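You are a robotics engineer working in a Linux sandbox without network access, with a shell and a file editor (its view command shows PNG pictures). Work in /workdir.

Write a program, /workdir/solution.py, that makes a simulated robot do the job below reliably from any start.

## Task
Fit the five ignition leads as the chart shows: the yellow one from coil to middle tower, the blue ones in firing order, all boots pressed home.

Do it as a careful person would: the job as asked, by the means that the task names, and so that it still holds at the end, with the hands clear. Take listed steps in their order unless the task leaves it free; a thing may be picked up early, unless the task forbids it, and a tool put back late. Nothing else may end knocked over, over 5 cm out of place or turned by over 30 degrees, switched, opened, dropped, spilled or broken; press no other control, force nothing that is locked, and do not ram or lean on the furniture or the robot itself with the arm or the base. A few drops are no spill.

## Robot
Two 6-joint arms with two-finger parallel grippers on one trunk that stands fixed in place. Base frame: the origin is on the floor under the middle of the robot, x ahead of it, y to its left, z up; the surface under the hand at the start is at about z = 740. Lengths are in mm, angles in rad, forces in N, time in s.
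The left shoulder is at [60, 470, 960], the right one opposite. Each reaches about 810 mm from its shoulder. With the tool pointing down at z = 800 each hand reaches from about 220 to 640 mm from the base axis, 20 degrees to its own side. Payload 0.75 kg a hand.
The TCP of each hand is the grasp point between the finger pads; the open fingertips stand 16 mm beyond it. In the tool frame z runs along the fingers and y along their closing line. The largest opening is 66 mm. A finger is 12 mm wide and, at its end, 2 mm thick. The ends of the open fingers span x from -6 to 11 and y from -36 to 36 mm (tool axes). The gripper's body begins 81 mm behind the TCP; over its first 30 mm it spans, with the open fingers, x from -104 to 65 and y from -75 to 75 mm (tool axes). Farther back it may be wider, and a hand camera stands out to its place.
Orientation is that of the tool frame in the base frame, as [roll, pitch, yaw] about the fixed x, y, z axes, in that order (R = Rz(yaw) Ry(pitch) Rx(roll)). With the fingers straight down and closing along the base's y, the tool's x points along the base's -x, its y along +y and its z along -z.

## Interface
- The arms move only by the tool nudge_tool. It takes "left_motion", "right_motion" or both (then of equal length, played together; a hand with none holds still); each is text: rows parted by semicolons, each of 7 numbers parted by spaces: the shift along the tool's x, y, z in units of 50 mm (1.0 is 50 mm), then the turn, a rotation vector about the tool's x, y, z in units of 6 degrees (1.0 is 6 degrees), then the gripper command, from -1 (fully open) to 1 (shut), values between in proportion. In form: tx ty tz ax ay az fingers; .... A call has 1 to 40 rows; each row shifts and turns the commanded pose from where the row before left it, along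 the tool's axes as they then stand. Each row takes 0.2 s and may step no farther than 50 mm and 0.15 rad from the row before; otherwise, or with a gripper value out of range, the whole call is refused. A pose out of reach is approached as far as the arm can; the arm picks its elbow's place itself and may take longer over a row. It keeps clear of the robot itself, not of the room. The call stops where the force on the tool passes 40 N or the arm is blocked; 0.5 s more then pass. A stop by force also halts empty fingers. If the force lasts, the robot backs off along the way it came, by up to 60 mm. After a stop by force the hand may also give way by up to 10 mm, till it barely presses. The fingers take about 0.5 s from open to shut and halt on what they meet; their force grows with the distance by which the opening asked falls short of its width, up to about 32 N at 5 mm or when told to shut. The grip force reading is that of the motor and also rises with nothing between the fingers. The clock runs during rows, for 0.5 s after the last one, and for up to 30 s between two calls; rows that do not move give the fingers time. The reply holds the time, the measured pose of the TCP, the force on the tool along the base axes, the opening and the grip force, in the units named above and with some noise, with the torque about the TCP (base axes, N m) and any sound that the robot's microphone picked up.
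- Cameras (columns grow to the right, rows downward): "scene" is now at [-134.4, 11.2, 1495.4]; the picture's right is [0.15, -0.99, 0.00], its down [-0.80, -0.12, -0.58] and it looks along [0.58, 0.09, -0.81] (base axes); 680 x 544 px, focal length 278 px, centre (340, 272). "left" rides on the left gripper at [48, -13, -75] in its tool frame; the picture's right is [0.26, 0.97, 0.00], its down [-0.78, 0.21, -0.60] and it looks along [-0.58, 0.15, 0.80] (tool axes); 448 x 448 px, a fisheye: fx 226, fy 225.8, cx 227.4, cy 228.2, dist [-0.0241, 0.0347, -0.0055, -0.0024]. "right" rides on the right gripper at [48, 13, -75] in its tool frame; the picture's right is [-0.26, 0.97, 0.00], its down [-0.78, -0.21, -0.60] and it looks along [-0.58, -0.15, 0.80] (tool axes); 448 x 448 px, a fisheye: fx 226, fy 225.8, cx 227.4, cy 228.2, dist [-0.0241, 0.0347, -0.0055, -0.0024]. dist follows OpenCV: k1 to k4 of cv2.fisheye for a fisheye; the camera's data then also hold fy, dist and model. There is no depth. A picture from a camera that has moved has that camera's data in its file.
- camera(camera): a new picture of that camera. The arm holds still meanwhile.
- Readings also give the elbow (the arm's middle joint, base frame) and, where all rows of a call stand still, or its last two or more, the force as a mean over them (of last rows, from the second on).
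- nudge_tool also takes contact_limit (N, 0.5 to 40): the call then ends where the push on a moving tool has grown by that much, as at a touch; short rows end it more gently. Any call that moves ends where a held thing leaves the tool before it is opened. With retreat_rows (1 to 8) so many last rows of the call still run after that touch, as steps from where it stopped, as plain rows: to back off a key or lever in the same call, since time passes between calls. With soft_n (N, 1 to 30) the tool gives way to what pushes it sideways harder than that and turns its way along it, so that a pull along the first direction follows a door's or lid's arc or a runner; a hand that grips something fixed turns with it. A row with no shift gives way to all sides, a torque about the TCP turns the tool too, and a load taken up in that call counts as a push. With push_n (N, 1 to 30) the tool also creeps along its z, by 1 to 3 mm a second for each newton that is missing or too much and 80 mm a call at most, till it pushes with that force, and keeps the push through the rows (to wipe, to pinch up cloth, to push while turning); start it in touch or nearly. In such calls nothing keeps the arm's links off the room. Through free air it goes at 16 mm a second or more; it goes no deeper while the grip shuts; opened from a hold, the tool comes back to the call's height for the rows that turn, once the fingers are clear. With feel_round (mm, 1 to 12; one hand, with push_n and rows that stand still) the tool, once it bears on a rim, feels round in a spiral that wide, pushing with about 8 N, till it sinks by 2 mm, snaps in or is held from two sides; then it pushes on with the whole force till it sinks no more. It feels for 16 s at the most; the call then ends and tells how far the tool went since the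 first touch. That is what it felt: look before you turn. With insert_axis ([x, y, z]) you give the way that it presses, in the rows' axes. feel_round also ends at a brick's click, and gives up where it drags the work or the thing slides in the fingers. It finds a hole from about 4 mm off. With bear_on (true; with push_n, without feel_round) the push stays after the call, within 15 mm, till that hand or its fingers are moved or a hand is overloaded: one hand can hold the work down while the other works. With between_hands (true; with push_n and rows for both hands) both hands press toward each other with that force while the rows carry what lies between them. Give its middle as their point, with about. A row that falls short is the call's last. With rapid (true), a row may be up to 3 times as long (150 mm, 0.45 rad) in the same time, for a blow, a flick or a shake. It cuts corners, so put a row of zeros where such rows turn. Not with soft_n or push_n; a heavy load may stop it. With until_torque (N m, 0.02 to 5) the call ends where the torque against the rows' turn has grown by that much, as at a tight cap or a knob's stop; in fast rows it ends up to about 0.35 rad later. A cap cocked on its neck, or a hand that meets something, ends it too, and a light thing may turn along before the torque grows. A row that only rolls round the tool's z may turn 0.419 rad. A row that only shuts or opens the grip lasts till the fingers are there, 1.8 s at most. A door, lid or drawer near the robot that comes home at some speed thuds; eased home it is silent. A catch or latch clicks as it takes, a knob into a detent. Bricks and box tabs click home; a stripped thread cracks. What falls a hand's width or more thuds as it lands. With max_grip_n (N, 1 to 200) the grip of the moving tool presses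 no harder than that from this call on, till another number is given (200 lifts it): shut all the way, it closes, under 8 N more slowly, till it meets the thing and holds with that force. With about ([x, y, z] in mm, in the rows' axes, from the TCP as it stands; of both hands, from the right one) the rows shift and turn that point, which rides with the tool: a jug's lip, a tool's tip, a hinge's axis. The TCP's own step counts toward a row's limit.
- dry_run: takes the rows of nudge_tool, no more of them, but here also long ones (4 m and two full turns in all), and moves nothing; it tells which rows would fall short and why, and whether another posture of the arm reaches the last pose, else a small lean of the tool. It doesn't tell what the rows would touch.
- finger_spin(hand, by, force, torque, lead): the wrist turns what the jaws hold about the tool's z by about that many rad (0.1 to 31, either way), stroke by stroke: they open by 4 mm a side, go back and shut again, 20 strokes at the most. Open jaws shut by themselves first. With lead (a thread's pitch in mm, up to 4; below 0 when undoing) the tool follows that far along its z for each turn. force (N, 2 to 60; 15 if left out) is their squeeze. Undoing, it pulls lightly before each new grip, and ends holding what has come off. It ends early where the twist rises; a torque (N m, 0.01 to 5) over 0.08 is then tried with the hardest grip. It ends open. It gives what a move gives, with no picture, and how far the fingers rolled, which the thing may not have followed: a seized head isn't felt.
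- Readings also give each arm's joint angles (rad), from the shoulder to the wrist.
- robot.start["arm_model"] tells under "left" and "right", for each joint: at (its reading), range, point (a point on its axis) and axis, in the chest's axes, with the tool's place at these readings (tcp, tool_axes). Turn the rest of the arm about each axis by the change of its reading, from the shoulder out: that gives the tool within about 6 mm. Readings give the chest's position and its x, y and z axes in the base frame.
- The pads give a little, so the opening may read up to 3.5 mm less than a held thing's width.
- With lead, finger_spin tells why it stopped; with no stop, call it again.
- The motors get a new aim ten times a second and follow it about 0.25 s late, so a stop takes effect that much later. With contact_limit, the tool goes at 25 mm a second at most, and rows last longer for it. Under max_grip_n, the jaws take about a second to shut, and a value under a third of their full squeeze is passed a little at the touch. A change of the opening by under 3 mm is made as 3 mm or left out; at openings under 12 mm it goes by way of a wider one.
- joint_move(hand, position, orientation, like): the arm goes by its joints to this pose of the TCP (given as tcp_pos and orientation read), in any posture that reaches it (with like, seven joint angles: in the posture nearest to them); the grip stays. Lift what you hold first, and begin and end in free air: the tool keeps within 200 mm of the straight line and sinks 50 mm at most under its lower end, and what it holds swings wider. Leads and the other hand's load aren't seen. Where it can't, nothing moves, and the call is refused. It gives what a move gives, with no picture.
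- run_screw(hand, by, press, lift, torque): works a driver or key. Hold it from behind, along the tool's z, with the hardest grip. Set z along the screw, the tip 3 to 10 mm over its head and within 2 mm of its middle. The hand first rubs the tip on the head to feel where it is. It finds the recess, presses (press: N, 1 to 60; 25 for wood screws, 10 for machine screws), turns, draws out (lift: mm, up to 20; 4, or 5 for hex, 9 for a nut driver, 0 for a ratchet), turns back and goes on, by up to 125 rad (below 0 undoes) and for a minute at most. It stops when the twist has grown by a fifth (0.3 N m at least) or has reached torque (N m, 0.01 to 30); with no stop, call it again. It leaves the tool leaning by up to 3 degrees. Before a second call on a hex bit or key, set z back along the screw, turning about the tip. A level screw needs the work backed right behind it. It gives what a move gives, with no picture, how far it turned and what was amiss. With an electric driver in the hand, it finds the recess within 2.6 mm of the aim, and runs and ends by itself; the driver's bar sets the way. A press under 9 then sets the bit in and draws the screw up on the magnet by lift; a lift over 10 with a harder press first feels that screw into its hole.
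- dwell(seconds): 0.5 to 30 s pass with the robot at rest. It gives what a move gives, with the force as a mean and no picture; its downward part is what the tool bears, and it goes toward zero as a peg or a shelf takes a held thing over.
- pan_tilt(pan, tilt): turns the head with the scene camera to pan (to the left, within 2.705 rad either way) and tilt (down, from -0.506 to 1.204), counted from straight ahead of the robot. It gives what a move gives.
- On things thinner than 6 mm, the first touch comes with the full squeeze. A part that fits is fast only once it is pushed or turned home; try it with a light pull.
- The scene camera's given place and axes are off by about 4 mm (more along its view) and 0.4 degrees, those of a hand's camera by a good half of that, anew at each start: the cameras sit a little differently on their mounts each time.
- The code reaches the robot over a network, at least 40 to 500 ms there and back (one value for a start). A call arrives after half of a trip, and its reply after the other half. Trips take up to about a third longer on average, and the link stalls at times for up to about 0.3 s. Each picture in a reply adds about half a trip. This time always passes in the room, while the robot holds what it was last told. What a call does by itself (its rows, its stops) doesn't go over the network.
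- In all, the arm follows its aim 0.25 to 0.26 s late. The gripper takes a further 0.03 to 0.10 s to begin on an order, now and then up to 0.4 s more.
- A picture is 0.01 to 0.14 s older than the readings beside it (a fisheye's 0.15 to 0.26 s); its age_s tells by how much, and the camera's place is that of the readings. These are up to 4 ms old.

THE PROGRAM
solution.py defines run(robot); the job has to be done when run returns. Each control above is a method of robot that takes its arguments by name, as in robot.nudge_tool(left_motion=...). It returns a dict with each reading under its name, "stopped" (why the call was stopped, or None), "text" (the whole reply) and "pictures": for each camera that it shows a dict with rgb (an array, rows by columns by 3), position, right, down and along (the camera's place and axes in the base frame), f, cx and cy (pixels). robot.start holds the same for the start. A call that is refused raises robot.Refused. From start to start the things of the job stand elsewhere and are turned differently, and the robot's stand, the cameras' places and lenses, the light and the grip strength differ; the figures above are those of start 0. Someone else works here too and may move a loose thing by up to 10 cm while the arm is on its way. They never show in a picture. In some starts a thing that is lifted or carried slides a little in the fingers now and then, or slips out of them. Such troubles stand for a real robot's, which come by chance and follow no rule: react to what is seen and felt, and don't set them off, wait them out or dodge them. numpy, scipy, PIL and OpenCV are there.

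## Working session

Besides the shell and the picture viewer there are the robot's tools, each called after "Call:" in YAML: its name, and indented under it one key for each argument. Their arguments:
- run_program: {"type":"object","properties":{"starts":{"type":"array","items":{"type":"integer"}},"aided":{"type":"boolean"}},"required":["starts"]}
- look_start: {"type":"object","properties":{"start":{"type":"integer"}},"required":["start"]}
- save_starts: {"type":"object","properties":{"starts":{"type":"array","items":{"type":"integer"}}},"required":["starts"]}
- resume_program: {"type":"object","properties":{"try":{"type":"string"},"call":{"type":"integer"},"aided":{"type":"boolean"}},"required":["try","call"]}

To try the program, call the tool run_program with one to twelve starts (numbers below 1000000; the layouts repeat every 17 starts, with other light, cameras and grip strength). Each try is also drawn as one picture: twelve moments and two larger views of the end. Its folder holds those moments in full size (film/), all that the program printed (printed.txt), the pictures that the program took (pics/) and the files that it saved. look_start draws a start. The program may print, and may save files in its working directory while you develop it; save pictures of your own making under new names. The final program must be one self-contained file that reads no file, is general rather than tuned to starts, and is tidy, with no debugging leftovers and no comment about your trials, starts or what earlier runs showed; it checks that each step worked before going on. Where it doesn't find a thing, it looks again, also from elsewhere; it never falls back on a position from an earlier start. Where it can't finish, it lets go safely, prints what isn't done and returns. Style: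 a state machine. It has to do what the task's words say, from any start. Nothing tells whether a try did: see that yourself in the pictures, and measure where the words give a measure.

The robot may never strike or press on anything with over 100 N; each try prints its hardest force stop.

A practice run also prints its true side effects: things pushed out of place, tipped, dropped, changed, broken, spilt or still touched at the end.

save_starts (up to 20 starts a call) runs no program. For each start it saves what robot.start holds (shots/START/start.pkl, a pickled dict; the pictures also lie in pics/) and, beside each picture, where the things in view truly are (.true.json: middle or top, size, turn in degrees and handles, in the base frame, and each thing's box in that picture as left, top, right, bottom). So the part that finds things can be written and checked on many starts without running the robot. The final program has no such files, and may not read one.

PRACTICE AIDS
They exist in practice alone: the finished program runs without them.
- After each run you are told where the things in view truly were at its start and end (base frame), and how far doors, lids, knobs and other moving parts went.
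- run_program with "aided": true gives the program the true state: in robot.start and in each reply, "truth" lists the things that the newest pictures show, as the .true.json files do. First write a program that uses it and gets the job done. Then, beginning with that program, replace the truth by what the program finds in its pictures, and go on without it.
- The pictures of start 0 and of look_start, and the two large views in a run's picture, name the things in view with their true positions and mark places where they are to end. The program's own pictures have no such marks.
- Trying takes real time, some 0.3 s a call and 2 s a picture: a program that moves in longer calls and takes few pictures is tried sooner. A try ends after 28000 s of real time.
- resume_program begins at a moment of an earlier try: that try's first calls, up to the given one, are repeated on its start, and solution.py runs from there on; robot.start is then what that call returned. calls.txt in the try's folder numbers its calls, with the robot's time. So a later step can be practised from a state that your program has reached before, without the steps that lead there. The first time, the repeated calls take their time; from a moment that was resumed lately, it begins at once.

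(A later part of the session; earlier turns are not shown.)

```bash
cd /workdir && cat parts/1_base.py parts/2_engine.py
```

```text
"""Fits the five ignition leads: coil to middle tower, and the plug leads in firing order.

The arms are first calibrated against the holes and bolts of the engine.  Each lead is then
lifted by one boot till it hangs free, the other hand takes the hanging end, and the boots are
steered into their holes by the hand cameras and pressed till they click.
Lengths are in mm, angles in rad, and all places in the base frame unless said otherwise.
"""
import copy
import itertools

import cv2
import numpy as np
from scipy.optimize import least_squares
from scipy.sparse import coo_matrix
from scipy.sparse.csgraph import dijkstra
from scipy.spatial.transform import Rotation

rad = np.radians
norm = np.linalg.norm
AHEAD, LEFT, UP = np.eye(3)


# ---------------------------------------------------------------- geometry

def unit(v):
    v = np.asarray(v, float)
    return v / np.maximum(norm(v, axis=-1, keepdims=True), 1e-12)


def turn(vector):
    return Rotation.from_rotvec(vector).as_matrix()


def turn_vector(matrix):
    return Rotation.from_matrix(matrix).as_rotvec()


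def about_y(a):
    return np.array([[np.cos(a), 0, np.sin(a)], [0, 1, 0], [-np.sin(a), 0, np.cos(a)]])


def about_z(a):
    return np.array([[np.cos(a), -np.sin(a), 0], [np.sin(a), np.cos(a), 0], [0, 0, 1]])


def heading(azimuth):
    return np.array([np.cos(azimuth), np.sin(azimuth), 0])


def across(v, axis):
    """The part of v that is square to the unit vector axis."""
    return v - axis * np.sum(v * axis, axis=-1, keepdims=True)


def grip_axes(tip, side, tilt):
    """Tool axes for a boot that points along tip.

    The fingers come in along side, leaning toward the tip by tilt; the tip is on the camera's side.
    """
    side = unit(across(side, tip))
    x = np.cos(tilt) * tip - np.sin(tilt) * side
    z = np.sin(tilt) * tip + np.cos(tilt) * side
    return np.array([x, np.cross(z, x), z]).T


def facing(azimuth, dip):
    """Tool axes with the fingers toward azimuth, dip below level, and the camera underneath."""
    return grip_axes(-UP, heading(azimuth), dip)


def grid(*axes):
    return np.stack(np.meshgrid(*axes, indexing='ij'), -1).reshape(-1, len(axes))


class Chain:
    """Closed-form kinematics of a waist, shoulder, elbow and three-axis wrist."""

    def __init__(self, model, chest):
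        points = np.array(model['point'])
        upper, reach = points[3] - points[1], points[5] - points[1]
        self.shoulder = points[1] + chest
        self.sense = np.sign(model['axis'][0][2])
        self.upper, self.fore = norm(upper), norm(points[5] - points[3])
        self.hand = norm(model['tcp'] - points[5])
        self.bend = np.arccos(upper[2] / self.upper) * np.sign(upper[:2] @ reach[:2]) - model['at'][1]
        self.low, self.high = np.delete(model['range'], 2, axis=0).T

    def links(self, q):
        waist = about_z(self.sense * q[0])
        fore = waist @ about_y(q[1] + q[2])
        rolled = fore @ about_z(self.sense * q[3])
        elbow = self.shoulder + self.upper * (waist @ about_y(q[1] + self.bend))[:, 2]
        wrist = elbow + self.fore * fore[:, 2]
        return waist, fore, rolled, elbow, wrist, rolled @ about_y(q[4]) @ about_z(self.sense * q[5])

    def pose(self, q):
        *_, wrist, axes = self.links(q)
        return wrist + self.hand * axes[:, 2], axes

    def levers(self, q, point):
        """How far a point that rides with the tool moves per radian of each joint (3 x 6)."""
        waist, fore, rolled, elbow, wrist, axes = self.links(q)
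        spins = [self.sense * UP, waist[:, 1], waist[:, 1],
                 self.sense * fore[:, 2], rolled[:, 1], self.sense * axes[:, 2]]
        pivots = np.array([self.shoulder, self.shoulder, elbow, wrist, wrist, wrist])
        return np.cross(spins, point - pivots).T

    def joints(self, place, axes):
        """The posture with the elbow up and the wrist bent forward; stretched if out of reach."""
        w = place - self.hand * axes[:, 2] - self.shoulder
        elbow = np.arccos(np.clip((w @ w - self.upper ** 2 - self.fore ** 2) / (2 * self.upper * self.fore), -1, 1))
        lift = (np.arctan2(np.hypot(w[0], w[1]), w[2])
                - np.arctan2(self.fore * np.sin(elbow), self.upper + self.fore * np.cos(elbow)))
        waist = np.arctan2(w[1], w[0])
        m = (about_z(waist) @ about_y(lift + elbow)).T @ axes
        return np.array([self.sense * waist, lift - self.bend, elbow + self.bend,
                         self.sense * np.arctan2(m[1, 2], m[0, 2]), np.arccos(np.clip(m[2, 2], -1, 1)),
                         self.sense * np.arctan2(m[2, 1], -m[2, 0])])

    def slack(self, q):
        """How far a posture is from the joint limits and from a straight elbow or wrist."""
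        return min((q - self.low).min(), (self.high - q).min(), q[2] - self.bend - .2, q[4] - .2)


class View:
    """A picture with the place and axes of its camera."""

    gripping = False    # whether these are in the frame of a tool whose fingers hold a boot

    def __init__(self, picture):
        self.rgb = np.asarray(picture['rgb'], np.float32)
        self.place = np.array(picture['position'], float)
        u, _, v = np.linalg.svd(np.array([picture['right'], picture['down'], picture['along']]).T)
        self.axes = u @ v
        self.focal = np.array([picture['f'], picture.get('fy', picture['f'])])
        self.centre = np.array([picture['cx'], picture['cy']]) - .5
        self.fisheye = picture['dist'] if picture.get('model') == 'fisheye' else None

    def from_tool(self, place, axes):
        """This view in the frame of the tool that holds a boot before it."""
        view = copy.copy(self)
        view.place, view.axes, view.gripping = (self.place - place) @ axes, axes.T @ self.axes, True
        return view

    def pixels(self, points):
        p = (points - self.place) @ self.axes
        if self.fisheye is None:
            scale = 1 / np.maximum(p[..., 2], 1e-6)
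        else:
            radius = np.hypot(p[..., 0], p[..., 1]) + 1e-9
            angle = np.minimum(np.arctan2(radius, p[..., 2]), 1.5)
            scale = angle * np.polyval([*self.fisheye[::-1], 1], angle * angle) / radius
        return self.centre + self.focal * p[..., :2] * scale[..., None]

    def sample(self, image, points):
        """The values of an image of this view at an array of points with two or more dimensions."""
        return read_pixels(image, self.pixels(points))

    def sees(self, points, margin=1.02):
        """Whether points lie within the lens's field."""
        pixel = self.pixels(points)
        inside = ((pixel > 3) & (pixel < np.array(self.rgb.shape[1::-1]) - 4)).all(-1)
        return inside & (unit(points - self.place) @ self.axes[:, 2] > np.cos(margin))


def read_pixels(image, pixels):
    flat = pixels.reshape(-1, 2).astype(np.float32)
    rows = np.resize(flat, (len(flat) // 1024 + 1, 1024, 2))
    values = cv2.remap(image, rows, None, cv2.INTER_LINEAR)
    return values.reshape(-1, *image.shape[2:])[:len(flat)].reshape(pixels.shape[:-1] + image.shape[2:])


def ramp(value, low, high):
    return np.clip((value - low) / (high - low), 0, 1).astype(np.float32)


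# ---------------------------------------------------------------- the engine
# Its own frame has the origin on the floor under the middle tower, and the axes of the base.

TABLE = 740.
BLACK, PALE, GREY = (20, 19, 20), (150, 140, 142), (105, 103, 105)
RED, BROWN = (160, 40, 40), (115, 52, 42)
RINGS = {'well': ((6.3, BLACK), (7.6, PALE), (11, RED)),
         'tower': ((4.2, BLACK), (5.3, PALE), (8, BROWN)),
         'port': ((11, BLACK), (14, GREY)),
         'bolt': ((3.8, (125, 110, 110)), (6.5, RED))}
FIRING_ORDER = (1, 3, 4, 2)
MARKS = {'middle tower': ('tower', (0, 0, 836)), 'coil': ('tower', (5, -111.7, 848))}
for step, number in enumerate(FIRING_ORDER):
    MARKS[f'tower {number}'] = 'tower', 34.9 * heading(rad(45 - 90 * step)) + 836 * UP
    MARKS[f'plug {number}'] = 'well', (0, 434.6 - 80 * number, 818.1)
    MARKS[f'port {number}'] = 'port', (-55.7, 434.6 - 80 * number, 764.2)
for number, along in enumerate((374.6, 294.6, 234.6, 174.6, 94.6)):
    MARKS[f'bolt {number}'] = 'bolt', (-47.6, along, 788.3)
# Boxes round the plate, the head, its cover, the cap and the coil, with room for fitted boots.
BLOCKS = np.array([[(-67, -160, 700), (67, 424, 748)], [(-56, 68, 700), (56, 402, 789)],
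                   [(-43, 78, 700), (43, 391, 819)], [(-12, 100, 700), (12, 370, 890)],
                   [(-47, -47, 700), (47, 47, 817)], [(-34, -34, 700), (34, 34, 890)],
                   [(-18, -135, 700), (28, -89, 832)], [(-4, -121, 700), (14, -103, 900)]], float)


def ring_template(kind):
    """A zero-mean picture of a round mark, its mask and its pitch in mm per pixel."""
    outer, ground = RINGS[kind][-1]
    pitch = outer / 18
    radius = np.hypot(*np.mgrid[-18:19, -18:19]) * pitch
    template = np.ones(radius.shape + (3,)) * ground
    for edge, colour in RINGS[kind][-2::-1]:
        template += ramp(edge - radius, -1.25 * pitch, 1.25 * pitch)[..., None] * (colour - template)
    mask = radius <= outer
    template = (template - template[mask].mean(0)) * mask[..., None]
    return (template / norm(template)).astype(np.float32), mask.astype(np.float32), pitch


class Engine:
    """Where the engine stands, and how its round marks are found in pictures."""

    def __init__(self, x, y, yaw):
        self.state = np.array([x, y, 0., yaw])

    @property
    def axes(self):
        return about_z(self.state[3])

    @property
    def table(self):
        return TABLE + self.state[2]

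    def at(self, local):
        return self.state[:3] + np.asarray(local, float) @ self.axes.T

    def mark(self, name):
        return self.at(MARKS[name][1])

    def clearance(self, points):
        """The distance of each point from the engine, negative inside it."""
        local = ((points - self.state[:3]) @ self.axes)[..., None, :]
        gaps = np.maximum(BLOCKS[:, 0] - local, local - BLOCKS[:, 1])
        return (norm(np.maximum(gaps, 0), axis=-1) + np.minimum(gaps.max(-1), 0)).min(-1)

    @classmethod
    def find(cls, view):
        """Finds the red cover in a picture of the scene; None if it is not there."""
        r, g, b = np.moveaxis(view.rgb + 8, -1, 0)
        red = ramp(r / np.maximum(g, b), 1.6, 2.3) * ramp(r, 60, 90)
        dark = cv2.GaussianBlur(ramp(view.rgb.max(2), 130, 20), (0, 0), .8)
        run = np.linspace(88, 381, 12)
        cues = [(red, 1, grid([-30, -15, 12], run, [815])),
                (red, -1, np.r_[grid([46], run, [815]), grid([-58], run, [762]), grid([-25, 0, 25], [66, 403], [815])]),
                (dark, 1, np.array([place for kind, place in MARKS.values() if kind in ('well', 'port')]))]

        def match(places, yaws):
            score = np.array([sum(weight * view.sample(image, places[:, None] + points @ about_z(yaw).T).mean(1)
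                                  for image, weight, points in cues) for yaw in yaws])
            k, i = np.unravel_index(score.argmax(), score.shape)
            return score[k, i], places[i], yaws[k]

        _, place, yaw = match(grid(np.arange(380, 720, 6.), np.arange(-400, 150, 6.), [0]), rad(np.arange(-12, 13, 3)))
        near = np.arange(-12, 12.1, 1)
        score, place, yaw = match(place + grid(near, near, [0]), yaw + rad(near / 4))
        return cls(place[0], place[1], yaw) if score > .9 else None

    def plane(self, name):
        """Two axes in the face of a mark."""
        return self.axes.T[1:] if MARKS[name][0] == 'port' else self.axes.T[:2]

    def shows(self, view, name):
        """Whether a mark faces the camera and is large enough to be measured."""
        kind, ray = MARKS[name][0], self.mark(name) - view.place
        outward = -self.axes[:, 0] if kind == 'port' else UP
        return (view.sees(self.mark(name)) and -unit(ray) @ outward > .22
                and RINGS[kind][0][0] / norm(ray) * view.focal[0] > 2.5)

    def spots(self, view, name, reach):
        """Places within reach of a mark that look like it, as (likeness, place), best first."""
        template, mask, pitch = ring_template(MARKS[name][0])
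        half = int(reach / pitch) + 2
        steps = np.arange(-half - 18, half + 19) * pitch
        u, v = self.plane(name)
        patch = view.sample(view.rgb, self.mark(name) + steps[:, None, None] * u + steps[None, :, None] * v)
        patch -= patch.mean((0, 1))

        def slide(image, kernel):
            return cv2.matchTemplate(np.ascontiguousarray(image), kernel, cv2.TM_CCORR)

        spread = slide((patch ** 2).sum(2), mask) - sum(slide(patch[..., c], mask) ** 2 for c in range(3)) / mask.sum()
        likeness = slide(patch, template) / np.sqrt(np.maximum(spread, 0) + 25 * mask.sum())
        peaks = (likeness == cv2.dilate(likeness, np.ones((9, 9)))) & (likeness > .6)
        found = []
        for i, j in np.argwhere(peaks[1:-1, 1:-1]) + 1:
            shift = [(a - c) / (2 * (a - 2 * b + c) - 1e-9) for a, b, c in (likeness[i - 1:i + 2, j], likeness[i, j - 1:j + 2])]
            found.append((likeness[i, j], self.mark(name) + pitch * ((i - half + shift[0]) * u + (j - half + shift[1]) * v)))
        return sorted(found, key=lambda spot: -spot[0])[:4]

    def sight(self, view, reach):
        """The rays, in the camera's axes, to the marks that show close to where they are expected."""
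        rays = {}
        for name in MARKS:
            if self.shows(view, name):
                for _, place in self.spots(view, name, reach)[:1]:
                    rays[name] = unit(place - view.place) @ view.axes
        return rays

    def sight_widely(self, view):
        """As sight, for a camera that may be several degrees off: takes the rays that agree on a turn."""
        spots = [(name, likeness, place) for name in MARKS if self.shows(view, name)
                 for likeness, place in self.spots(view, name, 15 + .16 * norm(self.mark(name) - view.place))]
        due = unit([self.mark(name) - view.place for name, _, _ in spots])
        seen = unit([place - view.place for _, _, place in spots])
        worth = np.array([likeness - .4 for _, likeness, _ in spots])
        best = np.zeros(len(spots))
        for pair in map(list, itertools.combinations(range(len(spots)), 2)):
            u, _, v = np.linalg.svd(due[pair].T @ seen[pair] + .02 * np.eye(3))
            if np.trace(u @ v) > 1 + 2 * np.cos(.2):
                votes = worth * np.exp(-(norm(due - seen @ (u @ v).T, axis=1) / .035) ** 2)
                best = max(best, votes, key=np.sum)
        return {spots[i][0]: seen[i] @ view.axes for i in np.argsort(best) if best[i] > .1}
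```

```bash
cd /workdir && cat parts/3_boots.py
```

```text
# ---------------------------------------------------------------- boots and leads

# For each kind of boot: the radius and length of its nose, of its body, and its whole length.
SHAPES = {'plug': (6.15, 28., 9.5, 28., 66.), 'tower': (3.9, 14., 8., 28., 52.)}
CABLES = {'lead 1': 500, 'lead 2': 420, 'lead 3': 420, 'lead 4': 330, 'coil lead': 240}


def colour_of(lead):
    return 'yellow' if lead == 'coil lead' else 'blue'


def tints(view):
    """How dark, how blue and how yellow each pixel is."""
    if not hasattr(view, 'tints'):
        r, g, b = np.moveaxis(cv2.GaussianBlur(view.rgb, (0, 0), .5), -1, 0)
        bright = np.maximum(r, b)
        view.tints = {'dark': ramp(bright, 100, 50),
                      'blue': ramp((b - r) / (b + r + 20), -.05, .25) * ramp(b, 45, 80),
                      'yellow': ramp((g - b) / (g + b + 20), .24, .4) * ramp(r, 45, 80)}
    return view.tints


class Boot:
    """A boot of a kind on a cable of a colour, with the place of its tip and the way that points."""

    def __init__(self, kind, colour, tip, axis, likeness=0.):
        self.kind, self.colour, self.likeness = kind, colour, likeness
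        self.tip, self.axis = np.array(tip, float), unit(axis)
        self.nose_radius, self.nose, self.radius, self.body, self.length = SHAPES[kind]

    def at(self, depth):
        """The point on the axis so far behind the tip."""
        return self.tip - np.multiply.outer(depth, self.axis)

    @property
    def waist(self):
        """Where the fingers take it."""
        return self.at(self.nose + self.body / 2 + 1)

    def placed(self, place, axes):
        """The boot in the base frame, if its pose is given in the frame of a tool."""
        return Boot(self.kind, self.colour, place + axes @ self.tip, axes @ self.axis, self.likeness)

    def relative_to(self, place, axes):
        return self.placed(-place @ axes, axes.T)

    def probes(self):
        """Where a picture should show what, as (tint, weight, rows of depth and side offset)."""
        body = self.nose + self.body * np.array([.15, .4, .65, .9])
        nose = self.nose * np.array([.2, .45, .7])
        cable = self.length + np.array([4, 10, 16])
        beside = np.r_[grid(body, [-self.radius - 4, self.radius + 4]),
                       grid(nose[:2], [-self.nose_radius - 4, self.nose_radius + 4])]
        brass = self.kind == 'tower'
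        return (('dark', .35, grid(body, self.radius * np.array([-.65, 0, .65]))),
                ('dark', .1, grid([self.length - 6], [0])),
                ('yellow' if brass else 'dark', .25, grid(nose, self.nose_radius * np.array([-.35, .35]))),
                ('dark', -.35, beside),
                ('dark', -.2, grid([-5, 3 if brass else -8], [0])),
                (self.colour, .3, grid(cable, [0])),
                (self.colour, -.2, grid(cable, [-9, 9])))

    def likenesses(self, view, tips, axis):
        """How well such a boot matches the picture with its tip at each of the places; 1 at best."""
        side = unit(np.cross(axis, tips - view.place))[:, None]
        return sum(weight * view.sample(tints(view)[tint], tips[:, None] - rows[:, :1] * axis + rows[:, 1:] * side).mean(1)
                   for tint, weight, rows in self.probes())

    def search(self, views, shifts, axes):
        """The best match among the given shifts of the waist and ways of pointing."""
        best = None
        for axis in axes:
            tips = self.waist + shifts + norm(self.tip - self.waist) * axis
            score = np.mean([self.likenesses(view, tips, axis) for view in views], axis=0)
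            if best is None or score.max() > best.likeness:
                best = Boot(self.kind, self.colour, tips[score.argmax()], axis, score.max())
        return best

    def outline(self, eye):
        """Points on the outline as seen from eye, its outward normals, and which of them are rubber."""
        gap = across(self.tip - eye, self.axis)
        away, side = unit(gap), unit(np.cross(self.axis, gap))
        slant = (self.at(self.nose) - eye) @ self.axis / norm(gap)
        near = -1 if slant > 0 else 1
        brass = self.kind == 'tower'
        bare = self.nose - 1.5 - max(slant, 0) * self.radius
        flanks = [(s, self.nose_radius, not brass) for s in np.linspace(4, max(bare, 5), 5)]
        flanks += [(s, self.radius, True) for s in self.nose + np.linspace(2, self.body - 2, 12)]
        flanks += [(self.length - s, 4 + .13 * s, True) for s in (1.5, 3, 4.5)]
        rims = [(self.nose, self.radius, True, near * np.array([.35, .5, .62]), 1),
                (self.length, 4., True, -np.array([.85, 1]), -1)]
        if not brass:
            rims.append((.5, self.nose_radius - .7, True, near * np.array([.6, .8, .95]), 1))
        marks = []
        for sign in (-1, 1):
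            for s, radius, rubber in flanks:
                lean = radius / norm(gap)
                out = sign * np.sqrt(1 - lean ** 2) * side - lean * away
                marks.append((self.at(s) + radius * out, out, rubber))
            for s, radius, rubber, cosines, way in rims:
                for c in cosines:
                    out = c * away + sign * np.sqrt(1 - c * c) * side
                    point = self.at(s) + radius * out
                    normal = unit(np.cross(np.cross(self.axis, out), point - eye))
                    marks.append((point, normal * np.sign(normal @ self.axis) * way, rubber))
        return [np.array(column) for column in zip(*marks)]

    def edges(self, view, reach):
        """The outline with, for each point, how far out the picture's edge lies (mm) and its weight."""
        points, normals, rubber = self.outline(view.place)
        pitch = norm(points - view.place, axis=1) / view.focal[0]
        steps = np.arange(-reach - 2.5, reach + 2.6, .25)
        probes = points[:, None] + (pitch[:, None] * normals)[:, None] * steps[:, None]
        rgb = view.sample(view.rgb, probes)
        inside = np.where(rubber[:, None], view.sample(tints(view)['dark'], probes), 1)
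        rise = norm(rgb[:, 14:-6] - rgb[:, 6:-14], axis=2) * inside[:, :-20]
        steps = steps[10:-10]
        peak = (rise * np.exp(-.5 * (steps / reach) ** 2)).argmax(1)
        close = np.abs(steps - steps[peak, None]) < 1.1
        strength = (rise * close).max(1)
        share = np.maximum(rise - .75 * strength[:, None], 0) * close + 1e-9
        shift = share @ steps / share.sum(1)
        weight = ramp(strength, 15, 60) * view.sees(points) * (np.abs(shift) < reach - .4) * np.where(rubber, 1, .6)
        if view.gripping:
            weight *= np.abs(points[:, 0] - 2) > 8.5
        return points, normals, shift * pitch, weight / pitch

    def fit(self, views, pins=(), loose=10., steady=1.):
        """Draws the pose onto the edges in the views; it is taken to be within loose (mm) and steady (rad).

        Each pin is (depth, normal, level, tolerance): that point of the axis lies about in that plane.
        """
        boot = Boot(self.kind, self.colour, self.tip, self.axis)
        pins = [*pins, *((depth, normal, self.at(depth) @ normal, loose)
                         for depth in (0, self.length) for normal in np.eye(3))]
        for reach in (5, 5, 4, 3, 2.5, 2, 2):
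            rows, misses = [], []
            for view in views:
                points, normals, shift, weight = boot.edges(view, reach)
                weight = weight / .5 / np.sqrt(1 + (shift * weight / (.3 * reach)) ** 2)
                rows.append(np.c_[normals, np.cross(points - boot.tip, normals)] * weight[:, None])
                misses.append(shift * weight)
            for depth, normal, level, tolerance in pins:
                rows.append(np.r_[normal, np.cross(-depth * boot.axis, normal)][None] / tolerance)
                misses.append([(level - boot.at(depth) @ normal) / tolerance])
            rows.append(np.eye(6)[3:] / steady)
            misses.append(np.cross(boot.axis, self.axis) / steady)
            step = np.linalg.lstsq(np.concatenate(rows), np.concatenate(misses), rcond=None)[0]
            boot.tip, boot.axis = boot.tip + step[:3], turn(step[3:]) @ boot.axis
        boot.likeness = np.mean([boot.likenesses(view, boot.tip[None], boot.axis) for view in views])
        return boot


def find_lying(boot, views, table, reach):
    """Looks for a boot on the table within reach of where it is thought to lie."""
    steps = np.arange(-reach, reach + 1, 1.5)
    way = np.arctan2(boot.axis[1], boot.axis[0])
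    found = boot.search(views, grid(steps, steps, [table + boot.radius - boot.waist[2]]),
                        [heading(way + rad(a)) for a in range(-24, 25, 6)])
    return found.fit(views, [(s, UP, table + boot.radius + .3, 1.) for s in (boot.nose, boot.nose + boot.body)])


class TableMap:
    """The boots and cables that a picture of the scene shows on the table."""

    PITCH = 2.5

    def __init__(self, view, engine):
        self.view = view
        before = engine.at(grid(np.arange(-250, -80, 10), np.arange(-250, 450, 10), [TABLE]))
        r, g, b = np.moveaxis(view.rgb / np.median(view.sample(view.rgb, before), axis=0), -1, 0)
        view.tints = {'dark': ramp(np.maximum(r, b), .68, .3), 'blue': ramp(b - r, .12, .55),
                      'yellow': ramp(g - b, .1, .4)}
        xs, ys = np.arange(190, engine.state[0] + 80, self.PITCH), np.arange(-640, 640, self.PITCH)
        self.cells = grid(xs, ys, [engine.table + 6]).reshape(len(xs), len(ys), 3)
        x, y, _ = np.moveaxis((self.cells - engine.state[:3]) @ engine.axes, -1, 0)
        bare = (x < BLOCKS[0, 0, 0]) | (y > BLOCKS[0, 1, 1] + 5) | (y < BLOCKS[0, 0, 1] - np.maximum(x, 0) - 15)
        self.maps = {name: view.sample(image, self.cells) * bare for name, image in view.tints.items()}
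        self.boots = self.find_boots()

    def find_boots(self):
        """What each dark blot may be, the likeliest first."""
        dark = cv2.GaussianBlur(self.maps['dark'], (0, 0), 2.5)
        peaks = (dark == cv2.dilate(dark, np.ones((7, 7)))) & (dark > cv2.blur(dark, (21, 21)) + .25)
        steps = np.arange(-10, 11, 2.)
        boots = []
        for place in self.cells[peaks]:
            readings = []
            for kind, colour in (('plug', 'blue'), ('tower', 'blue'), ('tower', 'yellow')):
                boot = Boot(kind, colour, place, AHEAD)
                boot = boot.search([self.view], place + 3 * UP - boot.waist + grid(steps, steps, [0]),
                                   [heading(a) for a in rad(np.arange(0, 360, 7.5))])
                boot.likeness += .12 * (kind == 'tower')      # from afar the brass hardly shows
                readings.append(boot)
            best = max(boot.likeness for boot in readings)
            boots += [boot for boot in readings if boot.likeness > max(.62, best - .06)]
        return sorted(boots, key=lambda boot: -boot.likeness)

    def cables(self, colour, starts, ends):
        """For each start and end boot, the length of the cable between them and how unlikely it is."""
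        seen = np.maximum(self.maps[colour], .6 * self.maps['dark'])
        bare = (1 - cv2.dilate(seen, np.ones((2, 2)))).ravel() ** 2
        index = np.arange(seen.size).reshape(seen.shape)
        links = [(index[1:-1, 1:-1].ravel(), np.roll(index, step, (0, 1))[1:-1, 1:-1].ravel(), norm(step))
                 for step in ((0, 1), (1, 0), (1, 1), (1, -1))]
        a, b = (np.concatenate([link[k] for link in links]) for k in (0, 1))
        cost = np.concatenate([size * (1 + 6 * (bare[i] + bare[j])) for i, j, size in links])
        graph = coo_matrix((cost, (a, b)), (seen.size, seen.size))
        cells = self.cells.reshape(-1, 3)

        def root(boot):
            return norm(cells - boot.at(boot.length + 8), axis=1).argmin()

        lengths, doubts = np.zeros((2, len(starts), len(ends)))
        for i, start in enumerate(starts):
            before = dijkstra(graph, directed=False, indices=root(start), return_predecessors=True)[1]
            for j, end in enumerate(ends):
                route = [root(end)]
                while before[route[-1]] >= 0:
                    route.append(before[route[-1]])
                line = cells[np.array(route)[np.linspace(0, len(route) - 1, len(route) // 10 + 2).astype(int)]]
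                ways = np.r_[[-end.axis], unit(np.diff(line, axis=0)), [start.axis]]
                lengths[i, j] = norm(np.diff(line, axis=0), axis=1).sum() + 16
                doubts[i, j] = bare[route].sum() / 4 + (norm(np.diff(ways, axis=0), axis=1) ** 2).sum() * 2
        return lengths, doubts

    def ends_of(self, lead, loose):
        """The boots that may belong to a lead, as (chance, boot), when the loose leads are known."""
        if lead == 'coil lead':
            return [(1., boot) for boot in self.boots if boot.colour == 'yellow']
        due = [CABLES[name] for name in loose if name != 'coil lead']
        plugs, towers = ([boot for boot in self.boots if (boot.kind, boot.colour) == (kind, 'blue')][:len(due) + 1]
                         for kind in ('plug', 'tower'))
        lengths, doubts = self.cables('blue', plugs, towers)
        size = len(due) + 1
        misfit = np.full((len(due), size, size), 14.)
        misfit[:, :len(plugs), :len(towers)] = np.minimum(
            3 * np.log1p(((lengths - np.array(due)[:, None, None]) / 15) ** 2) + doubts, 16)
        picks = np.array(list(itertools.permutations(range(size), len(due))))
        total = sum(misfit[k][np.ix_(picks[:, k], picks[:, k])] for k in range(len(due)))
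        chance = np.exp(total.min() - total)
        chance /= chance.sum()
        owned = picks[:, np.equal(due, CABLES[lead])]
        return [(chance.sum(1 - side) @ (owned == k).any(1), boot)
                for side, boots in enumerate((plugs, towers)) for k, boot in enumerate(boots)]


def crowding(view, boot):
    """How much of other boots and cables lies where the fingers have to come down: 0 to 1."""
    side = np.cross(UP, boot.axis)
    spots = grid(np.arange(-7, 8, 2.), (boot.radius + np.array([4., 7, 10])))
    points = boot.waist - 4 * UP + spots[:, :1] * boot.axis + np.multiply.outer([-1, 1], spots[:, 1:] * side)
    return np.max([view.sample(image, points) for image in tints(view).values()], axis=0).mean(1).max()
```

```bash
cd /workdir && cat parts/4_arms.py
```

```text
# ---------------------------------------------------------------- arms and motion

STIFFNESS = np.array([100, 200, 250, 40, 120, 25.])     # N m per rad of each joint
SHARED_LAG = np.array([.4, 0, .3, .5, .4, .5])          # how much one way's lag tells of the other's
DEAD = rad(.07)                                         # a joint is not moved by less


class Setback(Exception):
    """A step did not work out."""


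class Arm:
    """One arm: its calibration, its motors' friction and what it was last told."""

    def __init__(self, side, start):
        self.side = side
        self.sign = 1 if side == 'left' else -1
        self.chain = Chain(start['arm_model'][side], np.array(start['chest position']))
        self.offset = np.zeros(6)
        self.mount_error = np.zeros(6)
        self.lag = rad([[.12, 1.5, .4, .45, .2, -.1], [-.18, -.55, -.45, .2, -.1, -.25]])
        self.way = np.zeros(6, int)
        self.opening = 66.
        self.held = None        # the boot in the fingers, in the tool's frame
        self.held_width = 0.    # the opening when it was taken
        self.read(start)
        self.aim = self.q.copy()
        place, axes = self.chain.pose(self.q)
        camera = View(start['pictures'][side])
        self.mount = (camera.place - place) @ axes, axes.T @ camera.axes

    def read(self, reply):
        axes = Rotation.from_euler('xyz', reply[self.side + '_orientation']).as_matrix()
        self.q = self.chain.joints(np.array(reply[self.side + '_tcp_pos']), axes)
        self.width = reply[self.side + '_gripper_width']

    def pose(self, q=None):
        """The true place and axes of the tool."""
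        return self.chain.pose((self.q if q is None else q) + self.offset)

    def joints(self, place, axes):
        return self.chain.joints(place, axes) - self.offset

    def slack(self, place, axes):
        return self.chain.slack(self.joints(place, axes))

    def radial(self, place):
        """The azimuth from the shoulder to a place."""
        x, y, _ = place - self.chain.shoulder
        return np.arctan2(y, x)

    def outward(self, place):
        """An azimuth for the fingers at a place that keeps the wrist well bent."""
        return self.radial(place) + self.sign * rad(28)

    def holding(self, tip, azimuth, axis=-UP):
        """The tool's pose that holds its boot with the tip at a place, pointing down or along an axis."""
        side = unit(across(LEFT, self.held.axis))
        axes = grip_axes(axis, heading(azimuth), 0) @ np.array([self.held.axis, side, np.cross(self.held.axis, side)])
        return tip - axes @ self.held.tip, axes

    def boot(self):
        """The held boot in the base frame."""
        return self.held.placed(*self.pose())

    def hull(self, place, axes):
        """Points on the outside of the gripper, short of its fingertips."""
        points = np.r_[grid([-8, 8], [-27, 27], [-35]), grid([-18, 18], [-36, 36], [-65]),
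                       grid([-25, 25], [-75, -38, 0, 38, 75], [-81, -111]),
                       grid([53, 77], -13 * self.sign + np.array([-12, 12]), [-68, -92]),
                       grid([-104], [-23, 23], [-90]), grid([-112], [-23, 23], [-118]), grid([-65], [-23, 23], [-100]),
                       grid([-30, 30], [-30, 30], [-160, -215])]
        return place + points @ axes.T

    def camera_pose(self, q):
        place, axes = self.pose(q)
        return (place + axes @ (self.mount[0] + self.mount_error[:3]),
                axes @ turn(self.mount_error[3:]) @ self.mount[1])

    def posture_of(self, view):
        """The joints that a fresh picture's own camera data stand for."""
        axes = view.axes @ self.mount[1].T
        return self.chain.joints(view.place - axes @ self.mount[0], axes)

    def path(self, place, axes, speed=1., start=None):
        """Postures, one a row, that take the tool straight to a pose, easing in and out."""
        start = self.q if start is None else start
        end = self.joints(place, axes)
        if self.chain.slack(end) < 0:
            raise Setback(f'a pose is out of the {self.side} arm\'s reach')
        origin, postures = self.pose(start)[0], []
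        for t in np.linspace(0, 1, 25):
            q = start + (end - start) * t
            for _ in range(4):
                point = self.pose(q)[0]
                levers = self.chain.levers(q + self.offset, point)[:, :3]
                miss = origin + (place - origin) * t - point
                q[:3] += np.linalg.solve(levers.T @ levers + 400 * np.eye(3), levers.T @ miss)
            postures.append(q)
        steps = [max(norm(place - origin) / 24 / 28, np.abs(b - a).max() / .1,
                     norm(turn_vector(self.pose(a)[1].T @ self.pose(b)[1])) / .095)
                 for a, b in zip(postures, postures[1:])]
        length = np.r_[0, np.cumsum(np.array(steps) / speed + 1e-9)]
        rows = int(length[-1] + min(3, length[-1])) + 1
        pace = np.minimum(np.minimum(np.arange(rows), np.arange(rows)[::-1]) + 1, 4)
        marks = np.cumsum(pace) / pace.sum() * length[-1]
        return list(np.array([np.interp(marks, length, joint) for joint in np.transpose(postures)]).T)

    def lead(self, path):
        """Motor aims for a path: each joint is led by the lag that friction gives it that way."""
        held, aim, aims = self.q, self.aim, []
        self.driven = np.zeros(6, bool)
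        for q in path:
            moves = np.abs(q - held) > DEAD
            self.way = np.where(moves, q > held, self.way)
            self.driven |= moves
            held = np.where(moves, q, held)
            aim = np.where(moves, q - self.lag[self.way, range(6)], aim)
            aims.append(aim)
        return aims

    def learn_lag(self):
        """Draws the lags toward what the last free move showed."""
        used = self.way, range(6)
        surprise = np.clip(self.q - self.aim - self.lag[used], -rad(1), rad(1)) * self.driven
        self.lag[used] += .55 * surprise
        self.lag[1 - self.way, range(6)] += SHARED_LAG * surprise
        self.lag = np.clip(self.lag, -rad(2), rad(3.2))

    def fill(self, aims):
        """The aims with rows put in between wherever a step would be too long."""
        filled = [self.aim]
        for aim in aims:
            last = filled[-1]
            (p, a), (r, b) = self.chain.pose(last), self.chain.pose(aim)
            parts = int(max(norm(r - p) / 46, norm(turn_vector(a.T @ b)) / .14)) + 1
            filled += [last + (aim - last) * (k + 1) / parts for k in range(parts)]
        return filled[1:]

    def rows(self, aims):
        """The text of the rows that lead through the aims."""
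        rows = []
        for last, aim in zip([self.aim, *aims], aims):
            (p, a), (r, b) = self.chain.pose(last), self.chain.pose(aim)
            row = [*(r - p) @ a / 50, *turn_vector(a.T @ b) / rad(6), 1 - self.opening / 33]
            rows.append(' '.join(f'{value:.5f}' for value in row))
        return '; '.join(rows)


class Rig:
    """The robot with both arms, their cameras and their calibration against the engine."""

    def __init__(self, robot):
        self.robot = robot
        self.left, self.right = self.arms = Arm('left', robot.start), Arm('right', robot.start)
        self.engine = None
        self.sightings = []
        self.clicked = False

    def other(self, arm):
        return self.right if arm is self.left else self.left

    def call(self, control, **arguments):
        """Works one of the robot's controls and takes in the readings and sounds of its reply."""
        try:
            reply = getattr(self.robot, control)(**arguments)
        except self.robot.Refused as refusal:
            raise Setback(str(refusal)) from None
        for arm in self.arms:
            if arm.side + '_tcp_pos' in reply:
                arm.read(reply)
        self.clicked |= any(line.startswith('heard') and ('snap' in line or 'click' in line)
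                            for line in reply['text'].splitlines())
        return reply

    def send(self, aims, rest=0):
        """Plays motor aims, a list for each arm that moves, and then rests for some rows."""
        aims = {arm: arm.fill(path) or [arm.aim] for arm, path in aims.items()}
        count = max(map(len, aims.values())) + rest
        for first in range(0, count, 40):
            chunk = {arm: [path[min(k, len(path) - 1)] for k in range(first, min(first + 40, count))]
                     for arm, path in aims.items()}
            reply = self.call('nudge_tool', **{arm.side + '_motion': arm.rows(chunk[arm]) for arm in chunk})
            stop = reply['stopped'] or 'approached as far' in reply['text'] and 'an arm fell short'
            for arm in chunk:
                arm.aim = arm.q.copy() if stop else chunk[arm][-1]
            if stop:
                raise Setback(stop)

    def follow(self, paths, rest=0):
        """Takes the arms along paths through free air, in step with each other."""
        beats = np.linspace(0, 1, max(map(len, paths.values())) + 1)[1:]
        self.send({arm: arm.lead(np.transpose([np.interp(beats, np.linspace(0, 1, len(path) + 1), joint)
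                                               for joint in np.transpose([arm.q, *path])]))
                   for arm, path in paths.items()}, rest)
        for arm in paths:
            arm.learn_lag()

    def move(self, arm, place, axes, speed=1., rest=0):
        self.follow({arm: arm.path(place, axes, speed)}, rest)

    def settle(self, arm, place, axes, within=.8):
        """Moves to a pose and makes up for friction till the tool is within so many mm of it."""
        for _ in range(6):
            self.move(arm, place, axes, .6, rest=1)
            if norm(arm.pose()[0] - place) < within:
                return

    def nudge(self, arm, place, axes, force=(0, 0, 0)):
        """A short move that may meet something, bearing on it with a force; gives the TCP's place."""
        q = arm.joints(place, axes)
        bend = arm.chain.levers(q + arm.offset, place).T @ force / 1000 / STIFFNESS
        aim = arm.lead([q + bend])[0]
        self.send({arm: [(arm.aim + aim) / 2, aim]}, rest=1)
        return arm.pose()[0]

    def relax(self, arm):
        """Takes the push off an arm."""
        aim = arm.q - arm.lag.mean(0)
        self.send({arm: [(arm.aim + aim) / 2, aim]}, rest=1)

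    def jaws(self, arm, opening):
        arm.opening = opening
        self.send({arm: []}, rest=3)

    def scene(self):
        return View(self.call('camera', camera='scene')['pictures']['scene'])

    def look(self, arm):
        """A picture from a hand's camera, with the camera's true place and axes."""
        view = View(self.call('camera', camera=arm.side)['pictures'][arm.side])
        view.posture = arm.posture_of(view)
        view.place, view.axes = arm.camera_pose(view.posture)
        return view

    def calibrate(self, arm, view, widely=False):
        """Adds the marks in a view to the calibration and corrects the view; gives the rays to them."""
        for reach in ((None, 6, 3) if widely else (4,)):
            rays = self.engine.sight(view, reach) if reach else self.engine.sight_widely(view)
            if len(rays) < (3 if widely else 1):
                return {}
            self.adjust(self.sightings + [(arm, view.posture, rays)])
            view.place, view.axes = arm.camera_pose(view.posture)
        self.sightings.append((arm, view.posture, rays))
        return rays

    def adjust(self, sightings):
        """Fits the engine's place and the arms' joint offsets and camera mounts to the sightings."""
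        spread = np.r_[30, 30, 1.5, rad(3), np.tile(np.r_[rad([1, .5, .5, 3, 3, 3]), [2] * 3, rad([.3] * 3)], 2)]
        centre = np.r_[self.engine.state[:2], 0, self.engine.state[3], np.zeros(24)]
        data = [(arm, posture, np.array([MARKS[name][1] for name in rays]), np.array(list(rays.values())),
                 np.array([[200 if MARKS[name][0] == 'bolt' else 450] for name in rays]))
                for arm, posture, rays in sightings]

        def misses(scaled):
            values = centre + scaled * spread
            self.engine.state = values[:4]
            for arm, own in zip(self.arms, values[4:].reshape(2, 12)):
                arm.offset, arm.mount_error = own[:6], own[6:]
            out = [scaled]
            for arm, posture, marks, rays, weight in data:
                place, axes = arm.camera_pose(posture)
                miss = (unit(self.engine.at(marks) - place) @ axes - rays) * weight
                out.append((miss / (1 + (miss ** 2).sum(1, keepdims=True) / 4) ** .25).ravel())
            return np.concatenate(out)

        now = np.r_[self.engine.state, np.concatenate([np.r_[arm.offset, arm.mount_error] for arm in self.arms])]
        misses(least_squares(misses, (now - centre) / spread, max_nfev=12, ftol=1e-4).x)
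```

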